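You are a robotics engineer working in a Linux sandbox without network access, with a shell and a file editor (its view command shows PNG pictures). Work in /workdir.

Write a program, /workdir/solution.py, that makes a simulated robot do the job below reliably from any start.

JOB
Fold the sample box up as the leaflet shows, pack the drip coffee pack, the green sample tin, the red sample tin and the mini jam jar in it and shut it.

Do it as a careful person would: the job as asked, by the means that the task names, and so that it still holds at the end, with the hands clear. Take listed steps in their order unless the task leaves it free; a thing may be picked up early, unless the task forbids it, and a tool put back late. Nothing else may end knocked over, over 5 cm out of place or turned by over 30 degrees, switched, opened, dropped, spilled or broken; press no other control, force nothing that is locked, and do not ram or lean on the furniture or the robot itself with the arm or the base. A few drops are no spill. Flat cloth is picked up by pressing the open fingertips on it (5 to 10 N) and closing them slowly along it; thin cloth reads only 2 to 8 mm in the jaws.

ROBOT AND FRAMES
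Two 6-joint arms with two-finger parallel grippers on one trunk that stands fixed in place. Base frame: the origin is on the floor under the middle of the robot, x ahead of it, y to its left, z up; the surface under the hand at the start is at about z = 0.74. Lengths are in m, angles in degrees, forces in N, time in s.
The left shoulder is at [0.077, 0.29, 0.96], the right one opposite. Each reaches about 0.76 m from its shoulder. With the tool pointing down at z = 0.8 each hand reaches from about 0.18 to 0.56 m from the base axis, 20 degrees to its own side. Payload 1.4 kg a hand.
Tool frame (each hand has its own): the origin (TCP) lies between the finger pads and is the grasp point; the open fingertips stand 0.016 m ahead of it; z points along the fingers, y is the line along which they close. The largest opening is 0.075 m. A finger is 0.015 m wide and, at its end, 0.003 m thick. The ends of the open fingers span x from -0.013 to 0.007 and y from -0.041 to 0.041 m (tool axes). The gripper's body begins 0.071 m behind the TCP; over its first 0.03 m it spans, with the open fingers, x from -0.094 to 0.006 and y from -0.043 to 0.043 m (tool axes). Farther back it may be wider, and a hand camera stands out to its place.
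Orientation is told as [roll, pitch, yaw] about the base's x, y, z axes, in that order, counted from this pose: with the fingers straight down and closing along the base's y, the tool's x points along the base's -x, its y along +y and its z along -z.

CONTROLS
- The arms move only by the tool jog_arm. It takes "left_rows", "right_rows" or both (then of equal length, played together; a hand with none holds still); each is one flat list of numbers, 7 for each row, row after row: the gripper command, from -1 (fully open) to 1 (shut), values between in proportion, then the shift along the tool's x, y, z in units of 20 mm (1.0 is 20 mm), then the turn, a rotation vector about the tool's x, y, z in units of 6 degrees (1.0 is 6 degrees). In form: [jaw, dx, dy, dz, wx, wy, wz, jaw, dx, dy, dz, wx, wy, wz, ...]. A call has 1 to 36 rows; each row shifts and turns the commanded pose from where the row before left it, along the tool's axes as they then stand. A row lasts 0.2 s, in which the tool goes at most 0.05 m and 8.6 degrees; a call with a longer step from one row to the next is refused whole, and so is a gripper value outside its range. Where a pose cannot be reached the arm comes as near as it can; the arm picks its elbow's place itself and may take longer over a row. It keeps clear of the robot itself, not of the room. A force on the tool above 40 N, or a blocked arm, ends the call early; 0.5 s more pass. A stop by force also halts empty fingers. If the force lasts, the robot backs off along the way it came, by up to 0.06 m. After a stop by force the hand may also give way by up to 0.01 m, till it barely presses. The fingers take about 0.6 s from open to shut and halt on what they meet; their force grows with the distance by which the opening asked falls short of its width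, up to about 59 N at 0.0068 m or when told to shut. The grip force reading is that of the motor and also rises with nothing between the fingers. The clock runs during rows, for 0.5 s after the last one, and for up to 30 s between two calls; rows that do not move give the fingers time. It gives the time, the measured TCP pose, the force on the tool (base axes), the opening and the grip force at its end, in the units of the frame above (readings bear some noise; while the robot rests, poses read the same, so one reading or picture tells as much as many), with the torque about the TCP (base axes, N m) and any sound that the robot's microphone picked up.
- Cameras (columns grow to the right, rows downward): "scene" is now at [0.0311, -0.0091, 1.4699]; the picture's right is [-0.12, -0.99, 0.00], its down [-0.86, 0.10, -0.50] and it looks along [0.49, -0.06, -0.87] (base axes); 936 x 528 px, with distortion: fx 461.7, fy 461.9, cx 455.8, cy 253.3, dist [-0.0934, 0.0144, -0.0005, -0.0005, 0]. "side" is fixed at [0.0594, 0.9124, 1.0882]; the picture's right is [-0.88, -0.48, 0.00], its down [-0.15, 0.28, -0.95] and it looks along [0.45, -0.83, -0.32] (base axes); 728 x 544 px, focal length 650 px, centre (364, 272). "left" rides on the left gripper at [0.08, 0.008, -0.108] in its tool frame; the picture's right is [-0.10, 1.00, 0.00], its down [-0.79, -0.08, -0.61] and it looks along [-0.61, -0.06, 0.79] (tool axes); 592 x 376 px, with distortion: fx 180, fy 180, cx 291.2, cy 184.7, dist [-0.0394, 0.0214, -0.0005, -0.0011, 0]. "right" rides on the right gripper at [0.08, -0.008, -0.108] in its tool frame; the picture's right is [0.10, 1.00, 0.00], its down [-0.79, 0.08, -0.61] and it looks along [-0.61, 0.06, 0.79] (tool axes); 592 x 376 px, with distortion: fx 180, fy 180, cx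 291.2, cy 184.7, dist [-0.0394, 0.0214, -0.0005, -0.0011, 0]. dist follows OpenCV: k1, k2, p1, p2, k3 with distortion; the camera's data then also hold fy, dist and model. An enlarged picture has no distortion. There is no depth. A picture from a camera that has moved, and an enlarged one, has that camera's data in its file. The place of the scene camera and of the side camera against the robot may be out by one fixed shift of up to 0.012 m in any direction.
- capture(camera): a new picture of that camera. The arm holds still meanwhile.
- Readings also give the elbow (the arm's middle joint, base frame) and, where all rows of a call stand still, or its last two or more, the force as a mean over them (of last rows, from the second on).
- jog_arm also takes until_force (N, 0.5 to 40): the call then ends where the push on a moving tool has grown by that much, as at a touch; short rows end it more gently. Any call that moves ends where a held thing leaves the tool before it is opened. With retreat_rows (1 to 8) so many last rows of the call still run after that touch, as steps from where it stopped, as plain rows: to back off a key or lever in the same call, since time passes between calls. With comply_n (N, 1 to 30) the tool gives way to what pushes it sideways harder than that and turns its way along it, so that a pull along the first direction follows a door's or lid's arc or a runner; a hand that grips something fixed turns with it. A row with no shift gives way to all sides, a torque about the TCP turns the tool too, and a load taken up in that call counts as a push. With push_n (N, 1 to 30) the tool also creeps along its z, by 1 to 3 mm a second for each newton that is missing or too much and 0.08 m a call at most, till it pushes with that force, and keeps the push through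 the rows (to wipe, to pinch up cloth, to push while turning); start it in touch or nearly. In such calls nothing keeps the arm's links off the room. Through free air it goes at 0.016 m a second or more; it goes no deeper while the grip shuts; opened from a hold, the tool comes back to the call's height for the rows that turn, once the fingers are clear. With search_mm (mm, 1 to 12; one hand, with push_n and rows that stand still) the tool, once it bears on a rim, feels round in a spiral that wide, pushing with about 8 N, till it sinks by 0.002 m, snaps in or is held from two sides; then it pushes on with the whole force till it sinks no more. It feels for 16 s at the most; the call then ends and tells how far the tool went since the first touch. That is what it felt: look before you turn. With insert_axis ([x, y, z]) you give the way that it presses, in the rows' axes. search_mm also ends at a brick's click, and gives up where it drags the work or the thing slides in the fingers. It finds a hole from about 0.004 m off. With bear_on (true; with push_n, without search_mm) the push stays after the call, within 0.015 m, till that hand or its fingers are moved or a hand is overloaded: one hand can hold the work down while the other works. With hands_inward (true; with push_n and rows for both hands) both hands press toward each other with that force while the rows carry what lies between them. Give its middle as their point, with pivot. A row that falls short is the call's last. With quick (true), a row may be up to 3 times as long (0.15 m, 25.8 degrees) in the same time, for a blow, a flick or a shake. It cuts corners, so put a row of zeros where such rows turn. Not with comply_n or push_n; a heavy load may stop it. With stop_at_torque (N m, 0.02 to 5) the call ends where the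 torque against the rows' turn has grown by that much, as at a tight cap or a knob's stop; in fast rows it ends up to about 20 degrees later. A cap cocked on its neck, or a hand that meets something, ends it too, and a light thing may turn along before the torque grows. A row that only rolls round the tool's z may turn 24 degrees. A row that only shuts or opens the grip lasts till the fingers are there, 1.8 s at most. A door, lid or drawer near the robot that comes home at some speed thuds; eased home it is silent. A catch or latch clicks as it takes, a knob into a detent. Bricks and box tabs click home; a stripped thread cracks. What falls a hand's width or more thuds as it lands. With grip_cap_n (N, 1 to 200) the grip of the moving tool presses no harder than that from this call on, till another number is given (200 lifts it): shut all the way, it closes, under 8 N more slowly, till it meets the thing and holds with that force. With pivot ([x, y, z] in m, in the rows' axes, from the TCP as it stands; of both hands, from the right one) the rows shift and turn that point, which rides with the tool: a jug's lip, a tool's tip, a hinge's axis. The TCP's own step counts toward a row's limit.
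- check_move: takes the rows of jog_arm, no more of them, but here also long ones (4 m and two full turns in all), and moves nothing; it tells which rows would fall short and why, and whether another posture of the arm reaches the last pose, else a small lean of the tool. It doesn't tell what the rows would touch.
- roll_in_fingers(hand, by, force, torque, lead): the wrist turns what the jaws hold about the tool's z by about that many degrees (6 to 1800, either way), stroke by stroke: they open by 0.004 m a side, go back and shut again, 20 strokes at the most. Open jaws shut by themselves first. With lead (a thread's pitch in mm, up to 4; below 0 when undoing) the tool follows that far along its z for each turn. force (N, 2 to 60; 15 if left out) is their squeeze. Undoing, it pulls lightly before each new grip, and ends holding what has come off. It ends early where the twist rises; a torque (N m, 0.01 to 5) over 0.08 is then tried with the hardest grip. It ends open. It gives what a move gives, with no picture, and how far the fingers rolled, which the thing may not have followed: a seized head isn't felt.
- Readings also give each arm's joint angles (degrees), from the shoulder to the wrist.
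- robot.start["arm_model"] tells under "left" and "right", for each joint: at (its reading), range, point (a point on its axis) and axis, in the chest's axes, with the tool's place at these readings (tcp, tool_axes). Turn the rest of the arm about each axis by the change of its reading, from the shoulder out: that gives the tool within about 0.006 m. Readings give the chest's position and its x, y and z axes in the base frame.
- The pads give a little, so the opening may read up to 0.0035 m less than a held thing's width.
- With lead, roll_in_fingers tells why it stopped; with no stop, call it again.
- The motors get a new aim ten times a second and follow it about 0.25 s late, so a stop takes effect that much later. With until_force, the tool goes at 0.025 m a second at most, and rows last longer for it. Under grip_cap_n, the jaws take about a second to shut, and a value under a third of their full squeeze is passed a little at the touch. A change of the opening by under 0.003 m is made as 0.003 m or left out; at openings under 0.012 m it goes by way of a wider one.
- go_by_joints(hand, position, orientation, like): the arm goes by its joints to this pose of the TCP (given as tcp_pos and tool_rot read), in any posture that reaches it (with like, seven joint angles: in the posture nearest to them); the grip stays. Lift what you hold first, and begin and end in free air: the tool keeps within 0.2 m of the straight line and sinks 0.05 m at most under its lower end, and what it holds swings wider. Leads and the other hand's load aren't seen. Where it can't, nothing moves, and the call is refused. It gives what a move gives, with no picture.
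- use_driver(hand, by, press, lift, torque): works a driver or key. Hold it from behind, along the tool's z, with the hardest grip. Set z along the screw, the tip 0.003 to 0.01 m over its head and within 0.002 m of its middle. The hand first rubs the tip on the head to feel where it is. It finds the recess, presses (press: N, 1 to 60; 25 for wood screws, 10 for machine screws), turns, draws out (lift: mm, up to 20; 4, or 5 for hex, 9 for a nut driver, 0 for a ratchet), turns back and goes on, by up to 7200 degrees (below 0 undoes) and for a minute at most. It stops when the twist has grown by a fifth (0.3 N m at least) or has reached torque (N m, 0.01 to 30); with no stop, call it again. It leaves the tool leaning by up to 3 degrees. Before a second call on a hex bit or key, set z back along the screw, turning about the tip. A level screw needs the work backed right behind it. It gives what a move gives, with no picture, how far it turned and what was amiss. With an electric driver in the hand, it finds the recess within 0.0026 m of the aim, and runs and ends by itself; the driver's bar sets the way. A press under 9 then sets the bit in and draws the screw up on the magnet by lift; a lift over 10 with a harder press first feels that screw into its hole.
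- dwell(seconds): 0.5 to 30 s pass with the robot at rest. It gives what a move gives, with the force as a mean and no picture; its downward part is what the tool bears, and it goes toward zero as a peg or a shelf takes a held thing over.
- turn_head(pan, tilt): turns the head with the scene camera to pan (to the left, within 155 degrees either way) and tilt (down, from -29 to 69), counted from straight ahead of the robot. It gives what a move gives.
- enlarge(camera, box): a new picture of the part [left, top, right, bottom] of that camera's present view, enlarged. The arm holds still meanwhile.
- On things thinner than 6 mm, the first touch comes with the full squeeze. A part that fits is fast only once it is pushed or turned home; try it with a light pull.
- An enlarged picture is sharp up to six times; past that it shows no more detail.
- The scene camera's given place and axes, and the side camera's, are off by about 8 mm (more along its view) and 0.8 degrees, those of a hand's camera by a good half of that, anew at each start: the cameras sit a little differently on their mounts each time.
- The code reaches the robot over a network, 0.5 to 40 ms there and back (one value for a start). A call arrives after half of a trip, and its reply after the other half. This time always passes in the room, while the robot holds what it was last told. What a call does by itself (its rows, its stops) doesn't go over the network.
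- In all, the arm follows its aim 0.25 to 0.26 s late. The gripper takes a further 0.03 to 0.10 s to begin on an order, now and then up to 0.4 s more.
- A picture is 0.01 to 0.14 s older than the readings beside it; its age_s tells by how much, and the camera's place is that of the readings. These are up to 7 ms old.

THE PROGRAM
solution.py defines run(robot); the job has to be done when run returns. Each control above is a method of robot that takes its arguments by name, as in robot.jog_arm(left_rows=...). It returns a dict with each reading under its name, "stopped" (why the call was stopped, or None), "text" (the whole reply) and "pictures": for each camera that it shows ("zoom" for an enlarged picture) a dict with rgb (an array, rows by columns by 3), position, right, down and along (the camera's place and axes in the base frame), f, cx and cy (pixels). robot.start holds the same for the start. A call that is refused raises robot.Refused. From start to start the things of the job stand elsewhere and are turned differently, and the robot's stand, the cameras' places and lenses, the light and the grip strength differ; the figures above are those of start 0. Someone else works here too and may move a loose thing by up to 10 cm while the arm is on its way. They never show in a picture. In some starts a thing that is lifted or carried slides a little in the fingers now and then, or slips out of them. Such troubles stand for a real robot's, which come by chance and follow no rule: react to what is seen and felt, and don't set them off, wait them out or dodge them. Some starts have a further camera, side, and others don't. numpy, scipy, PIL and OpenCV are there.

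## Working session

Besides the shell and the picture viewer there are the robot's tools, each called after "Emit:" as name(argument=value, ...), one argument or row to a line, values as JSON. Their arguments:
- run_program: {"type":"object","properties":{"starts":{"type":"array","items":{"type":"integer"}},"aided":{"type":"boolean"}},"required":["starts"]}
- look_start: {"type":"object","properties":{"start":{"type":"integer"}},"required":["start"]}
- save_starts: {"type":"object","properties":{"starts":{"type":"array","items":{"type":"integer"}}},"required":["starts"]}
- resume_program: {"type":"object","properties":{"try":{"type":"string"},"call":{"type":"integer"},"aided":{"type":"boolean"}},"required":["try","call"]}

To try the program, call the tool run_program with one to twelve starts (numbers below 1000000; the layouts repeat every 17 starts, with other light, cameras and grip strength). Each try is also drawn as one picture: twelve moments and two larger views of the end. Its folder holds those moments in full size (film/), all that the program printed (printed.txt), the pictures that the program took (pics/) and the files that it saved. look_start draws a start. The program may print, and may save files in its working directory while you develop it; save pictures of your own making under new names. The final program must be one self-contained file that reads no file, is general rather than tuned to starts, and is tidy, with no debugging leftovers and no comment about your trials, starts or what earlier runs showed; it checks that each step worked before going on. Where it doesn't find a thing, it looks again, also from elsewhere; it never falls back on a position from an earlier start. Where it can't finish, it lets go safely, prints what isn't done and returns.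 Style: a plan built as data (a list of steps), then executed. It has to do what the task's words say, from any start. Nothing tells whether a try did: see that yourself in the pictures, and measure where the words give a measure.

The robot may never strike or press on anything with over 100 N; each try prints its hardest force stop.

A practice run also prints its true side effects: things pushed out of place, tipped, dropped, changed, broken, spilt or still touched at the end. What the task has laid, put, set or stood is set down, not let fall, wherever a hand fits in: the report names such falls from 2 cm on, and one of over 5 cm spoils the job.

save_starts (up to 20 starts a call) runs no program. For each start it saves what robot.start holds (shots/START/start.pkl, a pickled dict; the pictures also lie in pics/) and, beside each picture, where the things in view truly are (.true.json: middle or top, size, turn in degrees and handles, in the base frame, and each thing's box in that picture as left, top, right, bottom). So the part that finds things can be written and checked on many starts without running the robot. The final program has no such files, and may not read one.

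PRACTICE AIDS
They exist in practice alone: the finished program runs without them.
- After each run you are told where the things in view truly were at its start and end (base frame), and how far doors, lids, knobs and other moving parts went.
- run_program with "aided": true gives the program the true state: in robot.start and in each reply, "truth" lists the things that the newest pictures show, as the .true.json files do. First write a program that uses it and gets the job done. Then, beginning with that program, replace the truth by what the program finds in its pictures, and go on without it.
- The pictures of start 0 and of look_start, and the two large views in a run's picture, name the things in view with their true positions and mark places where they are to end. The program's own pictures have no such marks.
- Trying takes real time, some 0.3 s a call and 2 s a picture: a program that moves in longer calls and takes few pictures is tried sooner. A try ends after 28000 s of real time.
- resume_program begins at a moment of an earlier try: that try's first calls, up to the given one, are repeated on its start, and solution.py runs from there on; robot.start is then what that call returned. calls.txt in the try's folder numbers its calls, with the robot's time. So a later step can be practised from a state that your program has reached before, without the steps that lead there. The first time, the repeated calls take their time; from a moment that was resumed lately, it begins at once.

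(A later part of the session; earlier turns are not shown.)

```bash
cd /workdir && cat src/c_hand.py && cat src/e_move.py | head -0
```

```text
# --------------------------------------------------------------------------- the arms

JOINTS = [0, 1, 3, 4, 5, 6]                             # the third reading is a dummy
STIFFNESS = np.array([80, 80, 80, 10, 10, 10.0])        # of the joint servos, N m / rad
FLEX = np.array([0.03, 0.03, 0.03, 0.55, 0.55, 0.55])   # unseen by the encoders, degrees / N m
MASSES = np.array([1.47, 0.98, 0.47, 0.4, 0.75])        # links and gripper, kg
SPARE = np.array([2, 2, 18, 2, 2, 2])                   # of each joint's range, degrees
DECK = (0.185, 0.865)                                   # the hands stay ahead of or above the robot's deck
BULK = np.array([(0.08, 0, -0.108)] + [(x, y, -0.071) for x in (0.006, -0.094) for y in (-0.043, 0.043)])


@dataclass
class Aim:
    """Where a fingertip is to be and what it is to exert there.

    `finger` is -1 or 1 for the finger on that side of the tool's y, 0 for between them.
    `squeeze` asks the jaws for that much less than `width`."""
    tip: np.ndarray
    axes: np.ndarray
    width: float = OPEN
    finger: int = 0
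    force: np.ndarray = field(default_factory=NONE.copy)
    torque: np.ndarray = field(default_factory=NONE.copy)
    squeeze: float = 0.0
    rows: int = 1

    @property
    def tcp(self):
        return self.tip - self.axes @ [0, self.finger * self.width / 2, TIP]

    @property
    def jaw(self):
        return float(np.clip(1 - 2 * (self.width - self.squeeze) / OPEN, -1, 1))

    def but(self, **changes):
        return replace(self, **changes)

    def raised(self, height):
        """The same pose higher up, and exerting nothing."""
        return Aim(self.tip + height * Z, self.axes, self.width, self.finger, squeeze=self.squeeze)


class Arm:
    """Kinematics of one arm, with the errors that calibration finds."""

    def __init__(self, start, name):
        model = start["arm_model"][name]
        self.home, self.range = np.array(model["at"])[JOINTS], np.array(model["range"])[JOINTS]
        self.points = np.array(model["point"])[JOINTS] + start["chest position"]
        self.spindles = unit(np.array(model["axis"])[JOINTS])
        self.tcp = np.array(model["tcp"]) + start["chest position"]
        self.tool = Rotation.from_matrix(np.array(model["tool_axes"]).T).as_matrix()
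        self.offsets, self.shift = np.zeros(6), np.zeros(3)

    def forward(self, joints):
        """TCP, tool axes, and a point on and the direction of each joint's axis."""
        axes, shift, points, spindles = np.eye(3), np.zeros(3), [], []
        for point, spindle, angle in zip(self.points, self.spindles, joints - self.home):
            points.append(axes @ point + shift)
            spindles.append(axes @ spindle)
            rotation = turn(spindle, angle)
            axes, shift = axes @ rotation, shift + axes @ (point - rotation @ point)
        return axes @ self.tcp + shift, axes @ self.tool, np.array(points), np.array(spindles)

    def inverse(self, tcp, axes, joints):
        """Joint angles near the given ones for a pose, and by how far they miss it."""
        for _ in range(60):
            place, now, points, spindles = self.forward(joints)
            error = np.r_[tcp - place, 0.2 * now @ between(now, axes)]
            if np.linalg.norm(error) < 5e-5:
                break
            jacobian = np.r_[np.cross(spindles, place - points).T, 0.2 * spindles.T]
            step = np.degrees(np.linalg.solve(jacobian.T @ jacobian + 2e-5 * np.eye(6), jacobian.T @ error))
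            joints = np.clip(joints + step * min(1, 25 / np.abs(step).max()), *self.range.T)
        return joints, np.linalg.norm(error)

    def loads(self, joints, aim=None):
        """Torques on the joints from the arm's weight, and those that an aim's push needs."""
        tcp, axes, points, spindles = self.forward(joints)
        centres = np.array([(points[1] + points[2]) / 2, (points[2] + points[3]) / 2, points[4], points[5],
                            tcp + axes @ [-0.03, 0, -0.09]])
        beyond = np.arange(5) >= np.arange(6)[:, None] - 1
        weight = -9.81 * (np.cross(spindles[:, None], centres - points[:, None])[..., 2] * beyond) @ MASSES
        if aim is None:
            return weight, np.zeros(6)
        contact = tcp + axes @ [0, aim.finger * aim.width / 2, TIP]
        return weight, np.cross(spindles, contact - points) @ aim.force + spindles @ aim.torque

    def command(self, aim, joints):
        """Joint command for an aim, the true joint angles there, and the miss."""
        joints, miss = self.inverse(aim.tcp - self.shift, aim.axes, joints)
        weight, push = self.loads(joints, aim)
        return joints - self.offsets - FLEX * (weight - push) + np.degrees(push / STIFFNESS), joints, miss

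    def true_pose(self, joints, aim=None):
        weight, push = self.loads(joints, aim)
        tcp, axes, _, _ = self.forward(joints + self.offsets + FLEX * (weight - push))
        return tcp + self.shift, axes


class Hand:
    """Moves one arm by aims and takes its camera's pictures."""

    def __init__(self, link, name):
        self.link, self.name = link, name
        self.arm = Arm(link.state, name)
        self.mount = np.zeros(6)
        self.table = None
        self.aim = None
        self.trim = np.zeros(6)
        self.target = self.reading
        self.adrift = True

    @property
    def reading(self):
        return np.array(self.link.state[self.name + "_tcp_pos"]), tool(*self.link.state[self.name + "_tool_rot"])

    @property
    def joints(self):
        return np.array(self.link.state[self.name + "_joint angles"])[JOINTS]

    @property
    def width(self):
        return min(self.link.state[self.name + "_opening"], OPEN)

    @property
    def axes(self):
        return self.arm.true_pose(self.joints, self.aim)[1]

    def tip(self, finger=0):
        tcp, axes = self.arm.true_pose(self.joints, self.aim)
        return tcp + axes @ [0, finger * self.width / 2, TIP]

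    def here(self, **changes):
        """An aim at the present pose."""
        return Aim(self.tip(), self.axes, self.width).but(**changes)

    def solve(self, aim, joints=None):
        """Joint command and true joint angles for an aim, or None where it is out of reach."""
        for seed in (self.joints if joints is None else joints, np.array([0, 60, 60, 40, 90, 0.0])):
            command, found, miss = self.arm.command(aim, seed)
            if miss < 0.003:
                return command, found
        return None

    def can(self, *aims):
        """Whether the arm has room for these aims, within its joints' range and clear of its deck."""
        for aim in aims:
            x, _, z = (aim.tcp + BULK @ aim.axes.T).T
            solved = None if ((x < DECK[0]) & (z < DECK[1])).any() else self.solve(aim)
            if solved is None or (np.abs(solved[0] - self.arm.range.mean(1)) > np.ptp(self.arm.range, axis=1) / 2 - SPARE).any():
                return False
        return True

    def drawn_in(self, aim):
        """An aim in free air, moved toward the shoulder if it lies too far out."""
        inward = unit((self.arm.points[0] - aim.tip) * [1, 1, 0])
        nearer = (aim.but(tip=aim.tip + pull * inward) for pull in np.arange(0, 0.1, 0.012))
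        return next(filter(self.can, nearer), aim)

    def bearable(self, aim, limit=0.09):
        """The aim with no more force than a command within `limit` of it gives."""
        solved = self.solve(aim)
        lead = np.linalg.norm(self.arm.forward(solved[0])[0] - self.arm.forward(solved[1] - self.arm.offsets)[0]) if solved else 0
        share = limit / max(lead, limit)
        return aim.but(force=share * aim.force, torque=share * aim.torque)

    def move(self, *aims, step=0.03, swing=7, rest=1, grip=None):
        """Go through the aims in straight lines; tells whether the arm ran to the end."""
        rows, joints, (tcp, axes) = [], self.joints, self.target
        for aim in aims:
            solved = self.solve(aim, joints)
            if solved is None:
                raise Trouble(f"the {self.name} hand cannot reach {aim.tip.round(3).tolist()}")
            joints = solved[1]
            goal, goal_axes, _, _ = self.arm.forward(solved[0] + self.trim)
            spin = between(axes, goal_axes)
            count = max(aim.rows, int(np.ceil(max(np.linalg.norm(goal - tcp) / step,
                                                  np.degrees(np.linalg.norm(spin)) / swing))))
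            for _ in range(count):
                rows.append([aim.jaw, *(axes.T @ (goal - tcp) / count / 0.02), *(np.degrees(spin) / count / 6)])
                axes = axes @ twist(spin / count)
            tcp = goal
        rows += [[aims[-1].jaw] + [0] * 6] * rest
        self.aim, self.target = aims[-1], (tcp, axes)
        options = {} if grip is None else {"grip_cap_n": grip}
        for first in range(0, len(rows), 36):
            flat = [float(value) for row in rows[first:first + 36] for value in row]
            reply = self.link.call("jog_arm", **{self.name + "_rows": flat}, **options)
            if reply["stopped"] or any("out of reach" in key for key in reply):
                self.aim, self.target, self.adrift = self.aim.raised(0), self.reading, True
                self.trim = np.zeros(6)
                return False
        return True

    def insist(self, *aims, **options):
        """Move, and after a stop go on to the last aim."""
        return self.move(*aims, **options) or self.move(aims[-1], **options)

    def swing_to(self, aim):
        """Go by the joints through free air; the grip stays."""
        solved = self.solve(aim)
        if solved is None:
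            raise Trouble(f"the {self.name} hand cannot reach {aim.tip.round(3).tolist()}")
        tcp, axes, _, _ = self.arm.forward(solved[0])
        self.trim = np.zeros(6)
        try:
            reply = self.link.call("go_by_joints", hand=self.name, position=tcp.tolist(),
                                   orientation=angles_of(axes).tolist(), like=np.insert(solved[0], 2, 0).tolist())
        except self.link.robot.Refused:
            self.insist(aim)
            return
        self.aim, self.adrift = aim, bool(reply["stopped"])
        self.target = self.reading if self.adrift else (tcp, axes)

    def rise(self, height):
        """Go straight up, if the fingertips are lower than this above the table."""
        self.trim = np.zeros(6)
        lack = TABLE + height - min(self.tip(-1)[2], self.tip(1)[2])
        for share in (1, 0.8, 0.6):
            aim = self.here(tip=self.tip() + share * lack * Z)
            if lack > 0.006 and self.solve(aim):
                self.insist(aim, rest=0)
                return

    def let_go(self, height=0.07):
        """Stop pressing and go straight up."""
        self.insist(self.aim.raised(0), self.aim.raised(0.03), self.drawn_in(self.aim.raised(height)), rest=0)

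    def travel(self, aim, height=0.085):
        """Go to an aim in free air, over the box."""
        if np.linalg.norm((aim.tip - self.tip(aim.finger))[:2]) > 0.03 or \
                np.linalg.norm(between(self.axes, aim.axes)) > 0.5:
            self.rise(height)
            self.swing_to(self.drawn_in(aim.raised(max(0, TABLE + height - aim.tip[2]))))
        elif self.adrift:
            self.swing_to(self.here())
        self.trim = np.zeros(6)
        self.insist(aim)

    def follow(self, aims, offset=NONE, tolerance=0.004, most=0.03, tries=3, grip=None):
        """Go through aims under load, carrying along an offset that makes up for the arm's lag."""
        for aim in aims:
            for _ in range(tries):
                self.insist(aim.but(tip=aim.tip + offset), rest=0, step=0.02, grip=grip)
                error = aim.tip - self.tip(aim.finger)
                offset = np.clip(offset + 0.85 * error, -most, most)
                if np.linalg.norm(error) < tolerance:
                    break
        return offset

    def settle(self, tolerance=0.002):
        """Trim the joint command until the arm stands at its aim in spite of friction."""
        for _ in range(3):
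            if np.linalg.norm(self.arm.true_pose(self.joints, self.aim)[0] - self.aim.tcp) < tolerance:
                break
            self.trim = self.trim + 0.7 * (self.solve(self.aim)[0] - self.joints)
            self.move(self.aim.but(rows=1))

    def camera_pose(self, joints, mounted, aim=None):
        """True place and axes of the camera, from its nominal pose in the tool frame."""
        tcp, axes = self.arm.true_pose(joints, aim)
        return tcp + axes @ (mounted[0] + self.mount[:3]), axes @ twist(self.mount[3:]) @ mounted[1]

    def parts(self, tcp, axes):
        """Corner points of the two fingers and of the body's front at a pose."""
        finger = np.array([(7, 0, 16), (-13, 0, 16), (7, 3, 16), (7, 16, -25), (7, 21, -52), (7, 0, -60),
                           (-60, 0, -35), (-80, 0, -70)]) / 1000 + self.width / 2 * Y
        body = np.array([(7, 42, -56), (10, 40, -82), (10, 30, -125)]) / 1000
        return [tcp + part @ axes.T for part in (finger, finger * [1, -1, 1], np.r_[body, body * [1, -1, 1]])]

    def solids(self):
        """Corner points of solids that cover the whole arm."""
        tcp, axes = self.arm.true_pose(self.joints, self.aim)
        _, _, joints, spindles = self.arm.forward(self.joints + self.arm.offsets)
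        _, shoulder, elbow, pitch, yaw, _ = joints + self.arm.shift
        crook = elbow + 0.3 * turn(spindles[2], -60) @ (pitch - elbow)
        wrist, camera = tcp + np.array([(0, 0, -0.11), BULK[0]]) @ axes.T
        limbs = [(shoulder, elbow, 0.05), (elbow, crook, 0.05), (crook, pitch, 0.04), (pitch, yaw, 0.055),
                 (yaw, wrist, 0.045), (wrist, camera, 0.022)]
        ball = unit(np.stack(np.meshgrid(*[(-1, 0, 1)] * 3), -1).reshape(-1, 3))
        rail = np.stack(np.meshgrid((-0.045, 0.02), (-0.066, 0.066), (-0.06, -0.1)), -1).reshape(-1, 3)
        return self.parts(tcp, axes) + [tcp + rail @ axes.T] + [np.r_[a + r * ball, b + r * ball] for a, b, r in limbs]

    def look(self, hidden=()):
        """A picture of the hand's camera, with the gripper and the `hidden` solids left out."""
        view = View(self.link.picture(self.name), self.table)
        tcp, axes = self.reading
        for part in self.parts(tcp, axes):
            view.hide(part)
        view.joints, view.mounted = self.joints, (axes.T @ (view.eye - tcp), axes.T @ view.axes)
        view.eye, view.axes = self.camera_pose(view.joints, view.mounted, self.aim)
        for part in hidden:
            view.hide(part)
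        self.table = view.classify().table
        return view

    def calibrate(self, views):
        """Find the joint offsets, the base's shift and the camera's mount from fitted views."""
        spread = np.r_[[3.0] * 6, 0.015, 0.015, 0.005, [0.005] * 3, [0.01] * 3]

        def misfit(values):
            self.arm.offsets, self.arm.shift, self.mount = np.split(values * spread, [6, 9])
            errors = []
            for view in views:
                eye, axes = self.camera_pose(view.joints, view.mounted)
                tip = view.mounted[1].T @ (TIP * Z - view.mounted[0])
                errors += [(view.eye + view.axes @ tip - eye - axes @ tip) / 0.001, between(axes, view.axes) / 0.005]
            return np.r_[np.ravel(errors), values]

        start = np.r_[self.arm.offsets, self.arm.shift, self.mount] / spread
        errors = misfit(least_squares(misfit, start, loss="soft_l1").x)[:-len(spread)]
        return 0.001 * np.linalg.norm(errors.reshape(-1, 2, 3)[:, 0], axis=1)


class Link:
    """The robot's newest readings, and the clicks that it has heard."""

    def __init__(self, robot):
        self.robot, self.state, self.clicks = robot, dict(robot.start), 0

    def call(self, control, **arguments):
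        reply = getattr(self.robot, control)(**arguments)
        self.state.update(reply)
        self.clicks += sum(line.count("click") for line in reply["text"].split("\n") if line.startswith("heard"))
        return reply

    def picture(self, camera):
        return self.robot.capture(camera=camera)["pictures"][camera]

    def wait(self, seconds):
        self.call("dwell", seconds=seconds)
```

```bash
cd /workdir && cat src/e_move.py src/f_fold.py
```

```text
# ---------------------------------------------------------------------- moving the box

def blend(first, second, share):
    return Box(first.centre + share * (second.centre - first.centre), first.yaw + share * (second.yaw - first.yaw), first.angle)


def swept(stops):
    """Corners of the box all along a way through these stops."""
    return np.vstack([np.vstack(blend(a, b, share).outlines())
                      for a, b in zip(stops, stops[1:]) for share in np.linspace(0, 1, 9)])


def work_pose(job, ideal, far_side, near_side, turning=4):
    """The pose nearest to the ideal (x, y, yaw) in which the points `far_side` are clear
    of the leaflet, `near_side` is not too close to the left shoulder and the right front
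    corner not too far from the right one."""
    def misfit(change):
        pose = ideal + change * scale
        box = Box(pose, pose[2])
        room = job.room.read(job.room.from_leaflet, [box.at(*point) for point in far_side])
        stretch = np.linalg.norm((box.at(0.107, -0.126) - job.right.arm.points[0])[:2]) * (turning > 1)
        lack = np.r_[0.012 - room, 0.318 - box.at(*near_side)[0], stretch - 0.553]
        return np.r_[change, np.maximum(lack, 0) / 0.002]

    scale = np.array([0.01, 0.02, turning])
    pose = ideal + scale * least_squares(misfit, np.full(3, 0.1), diff_step=0.01).x
    return Box(pose, pose[2], job.box.angle)


def way_to(job, goal):
    """Stops on the way to a goal that keep the box off the leaflet."""
    def room(stops):
        return min(job.room.read(job.room.from_leaflet, swept(stops)).min(), 0.008)

    ways = [[job.box, blend(job.box, goal, 0.5), goal] for _ in range(4)]
    for k, way in enumerate(ways):
        way[1].centre[0] -= 0.02 * k
    return max(ways, key=room)


def shift_box(job, goal, press=17):
    """Slide the flat blank to a goal under the left hand's fingertips; this cannot turn it."""
    hand = job.left

    def on_base(box, force=NONE):
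        return Aim(box.at(0, 0.01, HALF), box.axes @ tool(0, 0, -90), force=force)

    for _ in range(6):
        job.watch(hand, lambda box: on_base(box).raised(0.08))
        goal.yaw = job.box.yaw
        if job.box.near(goal, 0.015, 1):
            return
        drag = press * (0.55 * unit(goal.centre - job.box.centre) - Z)
        hand.insist(on_base(job.box).raised(0.008), on_base(job.box, -press * Z).but(rows=3))
        hand.move(*[hand.bearable(on_base(box, drag)) for box in way_to(job, goal)], step=0.015, rest=2)
        hand.insist(hand.here(width=OPEN, force=-press * Z))
        reached = hand.here(width=OPEN)
        hand.insist(reached, reached.raised(0.03), rest=0)
        job.box = Box(reached.tip - goal.axes @ [0, 0.01, 0], goal.yaw, job.box.angle)
    raise Trouble("the blank does not slide into place")


def steer_box(job, goal):
    """Bring the box to a goal, holding it by its right wall."""
    hand = job.left

    def astride(box, width=0.04, **more):
        plane = Plane(box, "right wall")
        return Aim(plane.at(0.002, 0.028), plane.axes(0), width, **more)

    for attempt in range(7):
        job.watch(hand, lambda box: astride(box).raised(0.05))
        if job.box.near(goal, 0.006 + 0.001 * attempt, 2 + 0.4 * attempt):
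            return
        goal.angle = job.box.angle
        hand.insist(astride(job.box))
        hand.insist(astride(job.box, 0.003, squeeze=OPEN, rows=3), rest=5, grip=18)
        hand.insist(*[astride(box, 0.003, squeeze=OPEN).raised(0.002) for box in way_to(job, goal)[1:]], step=0.015, swing=4)
        hand.settle(0.003)
        hand.insist(astride(goal, rows=4), astride(goal).raised(0.04), rest=0)
        job.box = goal.copy()
    raise Trouble("the box does not move into place")


def bring_back(job):
    """If the box has strayed from its station, put it back there; tells whether it had."""
    flat = job.box.angle["right wall"] < 60
    if job.box.near(job.station, *((0.045, 180) if flat else (0.014, 5))) or job.box.angle["back wall"] + job.box.angle["lid"] > 15:
        return False
    (shift_box if flat else steer_box)(job, job.station)
    return True


def folding_pose(job, yaw=0, turning=4):
    """Where the walls are folded."""
    corners = [(0.15, 0), (0.14, 0.134), (0.14, -0.134), (0.085, -0.185), (0.124, 0.255), (0.066, 0.32)]
    return work_pose(job, (0.41, 0.15, yaw), corners, (-0.0865, 0), turning)


def first_pose(job):
    """Where the blank can be slid without turning."""
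    return folding_pose(job, job.box.yaw, 0.01)


def move_box(job, pose):
    job.station = pose(job)
    (shift_box if job.box.angle["right wall"] < 60 else steer_box)(job, job.station)


# ------------------------------------------------------------------ moving the samples

LEANS = (0, -10, -20, -30, -38)     # of the hand as it takes a sample


def find_samples(job, wanted=None):
    """Find samples with the scene camera, turning the head if need be."""
    missing = list(wanted or job.samples)
    for attempt in range(3):
        if attempt:
            job.link.call("turn_head", pan=job.pan - (20 if attempt == 1 else 0), tilt=62)
        view = job.stand_back()
        missing = [sample for sample in missing if not spot_sample(view, sample, job.room)]
        if not missing and attempt != 1:
            return
    raise Trouble(f"the {missing[0].name} is not to be seen")


def grasp(place, yaw, lean, width):
    """The aim that has the finger pads about a sample."""
    axes = tool(0, lean, yaw)
    return Aim(place + 0.011 * Z + 0.008 * axes[:, 2] * [1, 1, 0], axes, width)


def choose_grasp(job, sample, put, leans):
    """Yaw and lean for taking a sample such that `put(yaw, lean)` can follow, or None."""
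    others = [other for other in job.samples if other is not sample]
    yaws = range(-60, 121, 15) if sample.round else [(sample.yaw + 90) % 180 - 90 + k for k in (-180, 0, 180)]
    choices = []
    for yaw in yaws:
        for lean in leans:
            aim = grasp(sample.place, yaw, lean, OPEN)
            fingers = aim.tip + np.array([(x, y, 0) for x in (0.007, -0.015, -0.035) for y in (-0.045, 0.045)]) @ aim.axes.T
            camera = aim.tcp + aim.axes @ BULK[0]
            gaps = [min(other.gap(fingers).min(), max(other.gap(camera) - 0.025, camera[2] - TABLE - 0.06)) for other in others]
            turning = np.degrees(np.linalg.norm(between(aim.axes, put(yaw, lean).axes)))
            choices.append((abs(lean) / 10 + abs(yaw - 30) / 90 + turning / 90 + max(0, 0.012 - min(gaps)) / 0.003, yaw, lean))
    for _, yaw, lean in sorted(choices):
        aims = [grasp(sample.place, yaw, lean, OPEN), put(yaw, lean)]
        if abs(yaw) < 150 and job.right.can(*aims, *[aim.raised(0.08) for aim in aims]):
            return yaw, lean
    return None


def sight_sample(job, sample, reach):
    """Measure a sample's place with the right hand's camera; tells whether it was near the expected."""
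    view, expected = job.look(job.right), sample.place
    if fit_sample(view, sample, reach) < 0.75:
        if not spot_sample(view, sample, job.room):
            find_samples(job, [sample])
        return False
    return np.linalg.norm(sample.place - expected) < reach


def holds(hand, sample):
    return abs(hand.width - sample.size[1] + 0.002) < 0.007


def take(job, sample, put, leans):
    """Grip a sample; returns the yaw and lean of the grip."""
    hand = job.right
    for _ in range(6):
        choice = choose_grasp(job, sample, put, leans)
        if choice is None:
            return None
        yaw, lean = choice
        turned = yaw - sample.yaw
        hand.travel(grasp(sample.place, yaw, lean, OPEN).raised(0.07))
        if not sight_sample(job, sample, 0.024):
            continue
        hand.insist(grasp(sample.place, sample.yaw + turned, lean, OPEN).raised(0.032))
        if not sight_sample(job, sample, 0.008):
            continue
        aim = grasp(sample.place, sample.yaw + turned, lean, OPEN)
        hand.insist(aim.raised(0.028))
        hand.settle(0.003)
        hand.insist(aim, step=0.015)
        if hand.tip()[2] < aim.tip[2] + 0.012:
            hand.settle(0.003)
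            hand.move(aim.but(width=sample.size[1], squeeze=OPEN, rows=3), rest=6, grip=sample.grip)
            if holds(hand, sample):
                return sample.yaw + turned, lean
        hand.insist(aim.but(rows=3), aim.raised(0.07))
    raise Trouble(f"the {sample.name} cannot be gripped")


def carry(job, sample, put, leans, height):
    """Take a sample and set it down at the aim `put(yaw, lean)`; tells whether it got there."""
    hand = job.right
    choice = take(job, sample, put, leans)
    if choice is None:
        return False
    offset = (hand.tip() - grasp(sample.place, *choice, 0).tip) @ hand.axes[:, 0]
    start, hand.trim = hand.aim, np.zeros(6)

    def goal():
        aim = put(*choice)
        return aim.but(tip=aim.tip + offset * aim.axes[:, 0] * [1, 1, 0], width=start.width, squeeze=OPEN)

    arrived = hand.move(start.raised(height), goal().raised(height), step=0.025) or hand.move(goal().raised(height))
    if arrived and holds(hand, sample):
        if height > 0.06:
            job.box = fit_box([job.overview(), job.look(hand)], job.box, ()) or job.box
            hand.insist(goal().raised(height))
        hand.settle()
        hand.move(goal().raised(0.008), step=0.015)
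    if not holds(hand, sample):
        hand.insist(hand.here(tip=hand.aim.tip + 0.02 * Z, width=OPEN))
        find_samples(job, [sample])
        return False
    hand.settle()
    hand.insist(goal().but(force=-3 * Z, rows=3))
    free = hand.here(width=start.width + 0.008, rows=4)
    hand.trim = np.zeros(6)
    hand.insist(free, free.raised(0.02).but(rows=3), free.raised(0.07), step=0.02)
    sample.place = put(*choice).tip - grasp(NONE, 0, 0, 0).tip - 0.008 * free.axes[:, 2] * [1, 1, 0]
    sample.yaw += angles_of(put(*choice).axes)[2] - choice[0]
    return True


def clear_work_place(job):
    """Set aside the samples that stand where the blank and the hands have to go, or too far off."""
    pose = folding_pose(job)
    way = swept(way_to(job, first_pose(job)) + [pose])

    def clear(sample, place):
        x, y, _ = pose.of(place)
        return ((y < -0.36 - sample.radius or x > 0.17 + sample.radius)
                and np.linalg.norm((way - place)[:, :2], axis=1).min() > sample.radius + 0.035
                and np.linalg.norm(place[:2] - job.right.arm.points[0, :2]) < 0.51)

    def cost(sample, place):
        gap = min(other.gap(place) for other in job.samples if other is not sample) - sample.radius
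        edge = job.room.read(job.room.from_rim, [place])[0] - sample.radius
        return max(0, 0.035 - gap) / 0.003 + max(0, 0.03 - edge) / 0.002 + np.linalg.norm(place - sample.place) / 0.2

    for _ in range(10):
        waiting = [sample for sample in job.samples if not clear(sample, sample.place)]
        if not waiting:
            job.park(job.right)
            return
        sample = min(waiting, key=lambda s: s.place[0] + s.place[1])
        spots = [spot for spot in table_grid((0.29, 0.56), (-0.44, -0.15), 0.01).reshape(-1, 3) if clear(sample, spot + 0.012 * (X + Y))]
        for spot in sorted(spots, key=partial(cost, sample))[:60:6]:
            def put(yaw, lean):
                return grasp(spot, yaw if sample.round else 0, lean, OPEN)

            if choose_grasp(job, sample, put, LEANS):
                carry(job, sample, put, LEANS, 0.045)
                break
        else:
            raise Trouble(f"the {sample.name} cannot be set aside")
    raise Trouble("the work place does not get clear")


# ------------------------------------------------------------------ folding the panels

def span(length, inset, angle, roll):
    """Opening at which the outer finger holds a panel at an angle, the inner one `inset` inside its crease."""
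    if angle - roll < 90:
        return length * cos(angle - roll) + inset * cos(roll) + HALF
    return (inset * sin(angle) + HALF) / sin(angle - roll)


def stroke(hand, plane, length, angle, lean, top, last_roll=40, dwell=5, press=22):
    """Bend a panel up by one stroke, to `top` at the most.

    The inner finger pins the card beside the crease.  The outer one closes on the panel's
    edge and lifts it as the hand rolls about the inner fingertip."""
    flat = angle < 13
    angle = 0 if flat else angle
    grip = 15 if flat else 12
    roll = first_roll = -2.3 if flat else np.interp(angle, [13, 35, 70], [-0.5, 1, 12])
    inset = min(0.045, (OPEN - 0.0055 - length * cos(angle - roll)) / cos(roll))
    aim = Aim(plane.at(-inset, HALF), plane.axes(roll, lean), OPEN, -plane.outer)
    hand.insist(aim.raised(0.008))
    hand.settle()

    def pressing(force, share):
        return hand.bearable(aim.but(force=-force * Z, torque=np.cross(share * OPEN * plane.out, -force * Z), rows=2))

    hand.insist(pressing(7, 0.5), pressing(press + 2, 0.5 * flat))
    hand.trim = np.zeros(6)
    aim = aim.but(tip=hand.tip(aim.finger))
    inset = np.clip(-plane.of(aim.tip)[0], inset - 0.004, inset + 0.002)
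    hand.insist(pressing(press + 2, 0.5 * flat).but(width=span(length, inset, angle, roll), squeeze=0.008, rows=4), rest=3, grip=grip)
    if flat:
        inset = np.clip(hand.width - length - HALF, inset - 0.006, inset)
    edge = length * sin(angle - roll) - inset * sin(roll)

    def bending(roll, angle, least):
        width = span(length, inset, angle, roll)
        return hand.bearable(aim.but(axes=plane.axes(roll, lean), width=width, force=-press * Z,
                                     squeeze=np.clip(width - least, 0, 0.007)))

    aims = []
    for roll in first_roll + (last_roll - first_roll) * np.array([0.17, 0.34, 0.5, 0.64, 0.77, 0.89, 1]):
        angle = np.clip(roll + np.degrees(np.arcsin(min(1, (inset * sin(roll) + edge) / length))), angle, roll + 75)
        aims.append(bending(roll, min(angle, top), span(length, inset, top, roll)))
        if angle > top - 8 or not hand.solve(aims[-1].but(axes=plane.axes(roll + 6, lean))):
            break
    if hand.move(*aims, step=0.02, swing=8, grip=grip) and (angle - roll > 42 or angle > top - 8):
        least = span(length, inset, top, roll)
        hand.move(*[bending(roll, a, least - 0.003) for a in np.linspace(min(angle, top), top, 6)[1:]], step=0.02, rest=2, grip=18)
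        if dwell and hand.width < least + 0.004:
            hand.link.wait(dwell)
    width, back = hand.width, max(first_roll, 4)
    aim = aim.but(tip=hand.tip(aim.finger))
    opening = [aim.but(axes=plane.axes(roll - (roll - back) * k / 8, lean), width=width + (OPEN - width) * k / 4, force=-11 * Z)
               for k in range(1, 5)]
    aim = aim.but(axes=plane.axes(back, lean))
    hand.insist(*opening, aim.but(force=-8 * Z), aim, aim.raised(0.008), step=0.02, rest=0)


def fold(job, name, goal, top, along=0.0, lean=0, **options):
    """Fold a panel up with the left hand till it stays at `goal` or more."""
    def over(box):
        plane = Plane(box, name, along)
        return Aim(plane.at(0.005, 0.075), plane.axes(0, lean))

    for _ in range(14):
        job.watch(job.left, over, {name: (0, 110)})
        if job.box.angle[name] >= goal:
            return
        if not bring_back(job):
            stroke(job.left, Plane(job.box, name, along), length_of(name), job.box.angle[name], lean, top, **options)
    raise Trouble(f"the {name} does not stay up")


def hold_down(job, hand, place, axes, width, force=20):
    """Press the card to the table, so that the other hand can work on it."""
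    def landing(box):
        return Aim(box.at(*place), box.axes @ axes, width)

    job.watch(hand, lambda box: landing(box).raised(0.075))
    if bring_back(job):
        job.watch(hand, lambda box: landing(box).raised(0.075))
    aim = landing(job.box)
    hand.insist(aim.raised(0.01), aim.but(force=-4 * Z, rows=2))
    hand.insist(hand.bearable(aim.but(tip=hand.tip(), force=-force * Z)), step=0.015)


def hold_base(job):
    hold_down(job, job.left, (0.025, 0.02, HALF), turn(X, -8) @ tool(0, -15, 0), 0.012)


def fold_ear(job, side, end, goal):
    """Sweep an ear in with one finger; a back ear is then pinched flat to its wall, to set it."""
    name, s, e = f"{side} {end} ear", 1 if side == "right" else -1, 1 if end == "back" else -1
    hand = job.left if end == "back" else job.right
    sweeping = turn(Y, 6 * s) @ tool(0, -30 * (e < 0), 90)
    pinching = turn(X, -16) @ tool(0, 0, 90)

    def aim(box, out, inward, axes=sweeping, finger=-s, width=0.045, push=(0, 0), height=0.01, **more):
        """`out` runs from the ear's crease along its wall, `inward` toward the box's middle."""
        lead = 0 if axes is pinching else 0.0065 if e > 0 else 0.016
        return Aim(box.at(s * (0.0865 - inward), e * (0.076 + lead + out), height), box.axes @ axes, width, finger,
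                   box.axes @ [-s * push[1], e * push[0], 0], **more)

    for attempt in range(5):
        job.watch(hand, lambda box: aim(box, 0.034, -0.02, height=0.075), {name: (0, 130 if attempt or job.box.angle[name] > 20 else 20)})
        angle, at = job.box.angle[name], partial(aim, job.box)
        if angle >= goal:
            return
        if angle < 45 or end == "front":
            hand.insist(at(0.034, -0.02, height=0.013))
            hand.settle(0.004)
            hand.trim = np.zeros(6)
            arc = [at(*0.034 * ray(a), push=2.2 * ray(a + 90)) for a in range(15, 91, 15)]
            hand.move(at(0.034, -0.005), *arc, at(-0.006, 0.034, push=(-2.2, 0)), at(-0.019, 0.031, push=(-2.4, 0)), step=0.02)
            if end == "front":
                job.link.wait(5)
            hand.insist(at(-0.002, 0.034, push=(-1.2, 0)), at(0.012, 0.034, push=(-0.5, 0)), at(0.028, 0.03), step=0.025, rest=0)
        if end == "back":
            at = partial(at, axes=pinching, finger=s, width=0.055, height=0.014)
            hand.insist(at(0.042, 0.032))
            hand.settle(0.004)
            hand.trim = np.zeros(6)
            hand.move(at(0.01, 0.03, push=(-2, 0)), at(-0.02, 0.03, push=(-2.5, 0)), step=0.02)
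            hand.move(at(-0.02, 0.028, width=0.034, push=(-2, 0), rows=2), at(-0.02, 0.012, width=0.014, push=(-1, 0), rows=3), rest=4, grip=10)
            job.link.wait(5)
            hand.insist(at(-0.02, 0.03, rows=3), at(0.022, 0.03), rest=0)
        hand.let_go()
    raise Trouble(f"the {name} does not stay in")


def fold_back_ears(job):
    hold_down(job, job.right, (0, -0.15 if job.box.angle["front wall"] < 20 else -0.035, HALF), tool(0, -28, 90), OPEN)
    for side in ("right", "left"):
        fold_ear(job, side, "back", 85)
    job.right.let_go()


def check_back_ears(job):
    """Fold the back ears in again if a hand has pushed them out, for they would stop the back wall."""
    ears = dict.fromkeys(("left back ear", "right back ear"), (60, 112))
    job.watch(job.left, lambda box: Aim(box.at(0, 0.11, 0.085), box.axes @ tool(0, 0, 90)), ears)
    if min(job.box.angle[name] for name in ears) < 85:
        fold_back_ears(job)
        job.park(job.right)


def fold_front_ears(job):
    hold_base(job)
    for side in ("right", "left"):
        fold_ear(job, side, "front", 60)
    job.left.let_go()
    job.park(job.right)
```

```bash
cd /workdir && cat src/g_front.py && sed -n 1,400p src/b_sight.py | grep -n "def " && sed -n '/^def fit_box/,$p' src/b_sight.py
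```

```text
# ---------------------------------------------------------------------- the front wall

WALLED = {"front wall": 90, "wall top": 80, "inner wall": 100, "right wall": 89, "left wall": 89,
          "right front ear": 90, "left front ear": 90}


class FrontWall:
    """Aims for the right hand on the front wall, which stands at `wall` degrees while the
    inner wall points to `inner` degrees; `reach` is measured along the inner wall."""

    def __init__(self, box):
        self.plane = Plane(box, "front wall", -0.02)

    @staticmethod
    def spot(wall, inner, reach, gap=HALF):
        """A place on the inner wall's outer face."""
        return 0.0504 * ray(wall) + 0.0066 * ray(min(inner, wall + 80)) + reach * ray(inner) - gap * ray(inner + 90)

    def pinching(self, wall, inner, pull=0, width=0.003, squeeze=OPEN, reach=0.025, **more):
        """The inner wall lies between the fingers, which pull the front wall up."""
        plane = self.plane
        return Aim(plane.at(*self.spot(wall, inner, reach)), plane.axes(inner - 90, np.interp(inner, (45, 100), (-15, -23))), width, plane.outer,
                   plane.way(*pull * ray((wall + inner) / 2 + 90)), squeeze=squeeze, **more)

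    def bending(self, wall, inner, moment, **more):
        """The fingers hold the wall top too, so that only its crease with the front wall can bend."""
        plane = self.plane
        return self.pinching(wall, inner, reach=-0.008, **more).but(
            force=plane.way(*-moment / 0.05 * ray(wall + 90)), torque=moment * np.cross(plane.out, Z))

    def astride(self, u, z, width, tilt, press=0, push=0, **more):
        """The outer fingertip, at (u, z), props the front wall; the inner one presses the inner wall down."""
        plane = self.plane
        return Aim(plane.at(u, z), plane.axes(-tilt, np.interp(tilt, (0, 30), (-25, -12))), width, plane.outer, plane.way(-push, -press),
                   np.cross(plane.way(*width * ray(-tilt)), press * Z), **more)

    def propping(self, wall, push):
        """The inner finger leads the inner wall, the outer one follows the front wall."""
        return self.astride(*0.032 * ray(wall) - 0.003 * ray(wall + 90), 0.057, 56, push=push)

    def rolling(self, height, press):
        """The outer finger keeps the front wall upright; the inner one, at a height, presses the inner wall down."""
        u, z = -np.sqrt(max(0.037 ** 2 - (height - 0.052) ** 2, 0.0002)) - 0.009, height - 0.032
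        return self.astride(0.003, 0.032, np.hypot(u, z), np.clip(np.degrees(np.arctan2(z, -u)), 12, 56), press, 5, rows=2)


def look_at_front_wall(job):
    """Measure the front wall's angle, and the inner wall's against it."""
    job.box.angle["inner wall"] = 0
    job.watch(job.right, lambda box: FrontWall(box).pinching(0, 42, 0, 0.05, 0).but(tip=box.at(-0.02, -0.215, 0.07)),
              {"front wall": (0, 95), "wall top": (4, 110)})
    return job.box.angle["front wall"], job.box.angle["wall top"]


def lift_front_wall(job, wall, bend):
    """Scoop the inner wall up and pull the front wall up by it."""
    hand, front = job.right, FrontWall(job.box)
    slope = max(42, wall + bend)
    u, z = front.spot(wall, wall + bend, 0.047) - 0.024 * ray(slope)
    under = front.pinching(0, 42, 0, 0.05, 0).but(tip=front.plane.at(u, max(z, 0.005)))
    hand.insist(under.but(tip=under.tip + front.plane.way(0.04, 0.002)))
    hand.settle(0.003)
    hand.insist(under, step=0.012)
    hand.trim = np.zeros(6)
    hand.insist(front.pinching(wall + 3, slope, 1, 0.02, 0, rows=3), front.pinching(wall + 3, slope, 1, rows=3), rest=5, grip=15)
    hand.follow([front.pinching(*row, 3) for row in ((25, 58), (45, 69), (66, 84))], tolerance=0.006, tries=2)
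    job.link.wait(3)
    free = front.pinching(36, 63, 0, 0.025, 0, rows=3)
    hand.insist(front.pinching(50, 72, 1.5), front.pinching(36, 63), free, free.but(tip=free.tip - 0.045 * free.axes[:, 2]), rest=0)


def bend_wall_top(job, wall, bend):
    """Crease the wall top, for the tabs reach their slots only where it gives way."""
    hand, front = job.right, FrontWall(job.box)
    held = front.bending(wall, wall + bend, 0, rows=3)
    around = held.but(finger=0, width=0.03, squeeze=0)
    hand.insist(around.but(tip=around.tip - 0.07 * around.axes[:, 2]), around)
    hand.settle()
    hand.insist(held, rest=5, grip=30)
    hand.trim = np.zeros(6)
    low = min(wall, 26)
    hand.follow([front.bending(low, low + angle, 0.2) for angle in (40, 62, 82)], tolerance=0.003, most=0.02)
    job.link.wait(3)
    free = front.bending(wall, wall + 44, 0, rows=3).but(finger=0, width=0.03, squeeze=0)
    hand.insist(front.bending(wall, wall + 44, 0), free, free.but(tip=free.tip - 0.07 * free.axes[:, 2]), rest=0)


def crease_front_wall(job):
    """Bring the front wall and the wall top to stay bent; returns their angles."""
    for _ in range(7):
        mark('look')
        wall, bend = look_at_front_wall(job)
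        if wall < 22:
            lift_front_wall(job, wall, bend)
        elif bend < 33:
            bend_wall_top(job, wall, bend)
        else:
            return wall, bend
    raise Trouble("the front wall does not stay bent")


def raise_front_wall(job, wall, bend):
    """Push the front wall upright, against the ears."""
    hand, front = job.right, FrontWall(job.box)
    u, z = front.spot(wall, wall + bend, 0.035) + 0.057 * ray(-56)
    near = front.astride(u + 0.012, np.clip(z, 0.018, 0.028), 0.057, 56)
    hand.insist(near.but(tip=near.tip + front.plane.way(0.02, 0.04)), near, step=0.02)
    hand.settle(0.003)
    hand.trim = np.zeros(6)
    props = [front.propping(*row) for row in ((35, 2), (55, 3), (75, 4.5), (90, 6)) if row[0] > min(wall, 60) - 15]
    return hand.follow(props, NONE, 0.003, 0.012, tries=2) * (1, 1, 0)


def roll_inner_wall(job, offset):
    """Roll the inner wall over the ears; tells whether it went down behind them.

    It presses the side walls upright by their ears, which takes a while.  Where it then
    rests on the ears, the press is eased, so that they spring back to the front wall."""
    hand, front = job.right, FrontWall(job.box)
    press, low, held = 0, None, 0
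    for _ in range(130):
        height = front.plane.of(hand.tip(-front.plane.outer))[1]
        if height < 0.04:
            return front.plane.of(hand.tip(front.plane.outer))[0] < 0.025
        if low is not None:
            press = min(press - 1, 4)
            low = low if press > 0 and height < low + 0.004 else None
        elif press < 13:
            press, held = min(press + 2, 13), 0
        else:
            held += 8 if height < 0.055 else 1
            low = height if held > 30 else None
        aim = front.rolling(height - 0.006 if low is None else low + 0.006, press)
        hand.insist(hand.bearable(aim.but(tip=aim.tip + offset), 0.08), rest=0, step=0.02, grip=30)
    return False


def pinch_front_wall(job, heard):
    """Pinch the inner wall upright and stroke it down into its slots; tells whether the fingers held it."""
    hand, front = job.right, FrontWall(job.box)

    def astride(height, width, tilt=-3, **more):
        return front.astride(front.plane.of(hand.tip(front.plane.outer))[0], height, width, tilt, **more)

    hand.insist(astride(0.016, 0.04, 12, press=4, rows=2))
    job.left.let_go()
    job.park(job.left)
    strokes = 0
    for tilt in (0, -3, 3, -3, -6, 0, 3, -3, 0, -6):
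        if job.link.clicks >= heard + 2 or strokes == 4:
            break
        hand.follow([astride(0.015, min(hand.width + 0.009, 0.03), tilt, rows=2)], NONE, 0.005, 0.008, tries=2)
        hand.insist(astride(0.015, 0.01, tilt, squeeze=OPEN, rows=4), rest=7, grip=24)
        if hand.width < 0.0075:
            return False
        if hand.width < 0.0115:
            light, strokes = hand.width - 0.0002 * strokes, strokes + 1
            hand.insist(astride(0.015, 0.018, rows=2), astride(0.03, 0.018, rows=2))
            hand.insist(astride(0.03, light, rows=4), rest=4)
            drag = min(8 + 1.2 * job.link.state["right_grasp_force"], 24)
            hand.move(astride(0.024, light, rows=4).but(force=-drag * Z), rest=2)
    return strokes > 0


def press_front_wall(job, heard):
    """Press on the wall top till both tabs have clicked; tells whether the wall is fast."""
    def ridge(box):
        return FrontWall(box).astride(-0.003, 0.053, 0.002, 0)

    hand = job.right
    for press in (14, 22, 30):
        if job.link.clicks >= heard + 2:
            break
        job.watch(hand, lambda box: ridge(box).raised(0.04), {"front wall": (30, 95)})
        if job.box.angle["front wall"] < 78:
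            return False
        aim = ridge(job.box)
        hand.insist(aim.raised(0.01))
        hand.settle()
        hand.move(aim.but(force=-5 * Z, rows=2), hand.bearable(aim.but(force=-press * Z)), step=0.01, rest=6)
        hand.let_go(0.04)
    return True


def close_front_wall(job):
    hand, heard = job.right, job.link.clicks
    for _ in range(5):
        hold_base(job)
        seated = roll_inner_wall(job, raise_front_wall(job, *crease_front_wall(job))) and pinch_front_wall(job, heard)
        free = hand.here(width=OPEN, rows=4)
        hand.insist(hand.here(), free, free.raised(0.08))
        job.park(job.left)
        job.box.angle.update(WALLED)
        fast = seated and press_front_wall(job, heard)
        job.park(hand)
        job.box.angle.update(WALLED if fast else {"front wall": 45, "wall top": 60, "inner wall": 0})
        if fast:
            return
    raise Trouble("the front wall's tabs do not click home")
7:    def __init__(self, picture, table=None):
19:    def project(self, points):
32:    def read(image, pixels, order=1):
35:    def hide(self, points, margin=7):
43:    def classify(self):
60:    def table_colour(self):
73:    def from_above(self, image, grid):
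77:    def on_plane(self, points, height=TABLE):
81:    def nudge(self, shift, spin):
86:def table_grid(xs, ys, step, height=TABLE):
93:    def __init__(self, view, box, ignore=()):
119:    def strength(self, reach):
134:    def match(self, reach):
142:    def gradient(self):
148:def agreement(view, box, ignore=()):
159:def refine(views, box, reaches, slide=0.03, bend=None, ignore=()):
205:def search_box(view, box, yaws, reach=1.0, step=0.004):
226:def fit_box(views, box, unsure):
def fit_box(views, box, unsure):
    """The box as the views show it, or None.  `unsure` gives the range of each crease that may have moved."""
    loose = [n for name in unsure for n in carried_by(name)]
    bend = {name: 8 if name in unsure else 3 for name in NAMES[1:] if name in unsure or box.angle[name] > 12}
    cameras, fits = [(view.eye, view.axes) for view in views], []
    for reach in (0, 0.05, 0.25):
        trial = box.copy()
        for view, camera in zip(views, cameras):
            view.eye, view.axes = camera
        if reach:
            search_box(views[0], trial, box.yaw + np.linspace(-1, 1, 21) * (10 + 140 * reach), reach)
        refine(views[:1], trial, (22, 14, 8), ignore=loose)
        refine(views, trial, (8, 5, 3), ignore=loose)
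        for name in list(unsure) * min(2, len(unsure)):
            angles = np.arange(*unsure[name], 4.0)
            trials = [Box(trial.centre, trial.yaw, {**trial.angle, name: angle}) for angle in angles]
            trial.angle[name] = angles[np.argmax([sum(agreement(view, t) for view in views) for t in trials])]
        shares, counts = refine(views, trial, (6, 4, 2, 2), bend=bend)
        share = (counts.sum() / np.maximum(counts / np.maximum(shares, 0.01), 1).sum())
        if share > 0.7 and counts.sum() > 50:
            fits.append((share * counts.sum(), reach, trial))
            if share > 0.82:
                break
    return max(fits)[2] if fits else None
```

```bash
cd /workdir && ls runs | tail -30 | tr '\n' ' '; grep -n "shut the lid" -A 45 runs/119_start7/log.txt | cut -c1-220 | head -70; grep -n "meet" runs/119_start7/calls.txt | cut -c1-400 | tail -8
```

```text
117_start3 118_start3 119_start1 119_start12 119_start2 119_start4 119_start5 119_start7 120_start1 121_start1 122_start1 123_start1 124_start1 125_start1 126_start1 127_start1 128_start1 129_start1 130_start1 131_start1 132_start1 133_start1 134_start1 135_start3 135_start4 135_start5 136_start4 137_start4 138_start4 139_start4 108:953 == 22 shut the lid (call 747, real 1104) [0.383 0.055 y-15 t0 L=89 R=90 LFe=90 RFe=90 LBe=87 RBe=95 F=90 T=80 I=99 Fl=55 LW=88 RW=89]
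109-961   fit [-1.8 -3.6] -0 err [-3.   2.7] 0.1 F=82/90 LBe=93/87 (0.1s)
110-965    !! row 4 (row 4: the arm would meet the robot's body hold_down
111-972   fit [ 2.  -1.2] 0 err [-1.   1.6] 0.1 F=83/90 B=2/0 Lid=-1/-0 (0.8s)
112-996   fit [2.3 2.7] -0 err [1.3 4.3] 0.0 B=29/25 Lid=-4/10 Fl=55/47 (0.9s)
113-1015    !! row 2 (row 2: the arm would meet the robot's body swing_lid
114-1024   fit [-16.3 -21.6] 0 err [-2.   2.6] 0.1 Lid=62/66 Fl=17/-6 (2.5s)
115-1045   fit [ 2.4 28.4] -1 err [-3.6  3. ] 0.3 Lid=88/88 Fl=11/-6 (0.8s)
116-1049   fit [-1.4  0.9] 0 err [-5.   3.9] 0.4 Lid=72/77 Fl=13/-6 (0.8s)
117-1063   fit [13.4 27.8] -3 err [-3.6  3.6] 0.5 Lid=86/87 Fl=10/-6 (0.8s)
118-1066   fit [0.  0.9] 0 err [-3.6  4.5] 0.6 Lid=86/87 Fl=15/-6 (0.6s)
119-1070   fit [-0.7 -1.9] -0 err [-4.3  2.5] 0.5 Lid=69/74 Fl=87/-6 (0.7s)
120-1084   fit [ 8.6 15.4] -3 err [-6.7 -6.1] 0.3 Lid=87/85 Fl=73/-6 (0.7s)
121-1110   fit [3.3 9.8] -0 err [-3.4  3.7] 0.3 Lid=79/80 Fl=95/-6 (0.8s)
122-1112   fit [ 0.2 -0.5] -0 err [-3.2  3.2] 0.3 Lid=79/80 Fl=87/-6 LFe=83/90 (0.7s)
123-1142   fit [ 2.3 -2.4] -1 err [-3.9  2.8] -0.4 Lid=75/79 Fl=87/-6 LFe=82/90 (0.7s)
124-1144   fit [-0.7 -0.7] 0 err [-4.7  2.1] -0.3 B=93/86 Lid=75/79 Fl=87/-6 LFe=81/90 (0.7s)
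125-1147   fit [ 1.8 -0.3] -0 err [-2.9  1.8] -0.5 Lid=72/76 Fl=91/-6 LFe=81/90 (0.7s)
126-1162   fit [12.6 20.6] -3 err [-4.2 -2.6] 0.4 Lid=87/87 Fl=70/-6 LFe=81/90 (0.8s)
127-1202   fit [1.4 6.4] 0 err [-3.8  3.8] 0.5 Lid=93/81 Fl=71/-6 LFe=80/90 (2.4s)
128-1210   fit [3.6 1. ] -0 err [-0.2  4.8] 0.2 B=90/53 Lid=93/57 Fl=71/-6 RBe=95/89 LFe=81/90 (0.4s)
129-1210 FAILED Trouble('the lid does not stay shut') [('shut_lid', 1831)] [0.415 0.138 y-26 t0 L=89 R=89 LFe=90 RFe=90 LBe=88 RBe=89 F=90 T=81 I=98 B=53 Lid=57 Fl=-6 LW=88 RW=89]
130-1222   fit FAILED [0.415 0.138 y-26 t0 L=89 R=89 LFe=90 RFe=90 LBe=88 RBe=89 F=90 T=81 I=98 B=53 Lid=57 Fl=-6 LW=88 RW=89]
131-1224   fit FAILED [0.415 0.138 y-26 t0 L=89 R=89 LFe=90 RFe=90 LBe=88 RBe=89 F=90 T=81 I=98 B=53 Lid=57 Fl=-6 LW=88 RW=89]
132-1226   fit [-0.4  0.2] 0 err [-0.7  5. ] 0.4 B=90/53 Lid=93/57 Fl=71/-6 RBe=95/89 LFe=82/90 (0.4s)
133-1229   fit FAILED [0.415 0.138 y-26 t0 L=89 R=89 LFe=90 RFe=90 LBe=88 RBe=89 F=90 T=81 I=98 B=53 Lid=57 Fl=-6 LW=88 RW=89]
134-1232   fit [-0.4 -0.2] -0 err [-1.   4.8] 0.3 B=90/53 Lid=93/57 Fl=71/-6 RBe=95/89 LFe=83/90 (0.4s)
135-1235   fit [-0.3  0.1] -0 err [-1.3  4.9] 0.3 B=90/53 Lid=94/57 Fl=72/-6 RBe=95/89 (0.5s)
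136-1242   fit [ 3.4 -2.7] -0 err [2.1 2.2] -0.1 B=54/53 Lid=56/57 Fl=72/-6 RBe=95/89 (2.8s)
137-1247 FAILED IndexError('tuple index out of range') [('shut_lid', 1821), ('swing_lid', 1756), ('insist', 813), ('move', 799)] [0.415 0.138 y-26 t0 L=89 R=89 LFe=90 RFe=90 LBe=88 RBe=89 F=90 T=81 I=98 B=53 Lid=57 Fl=-6
```

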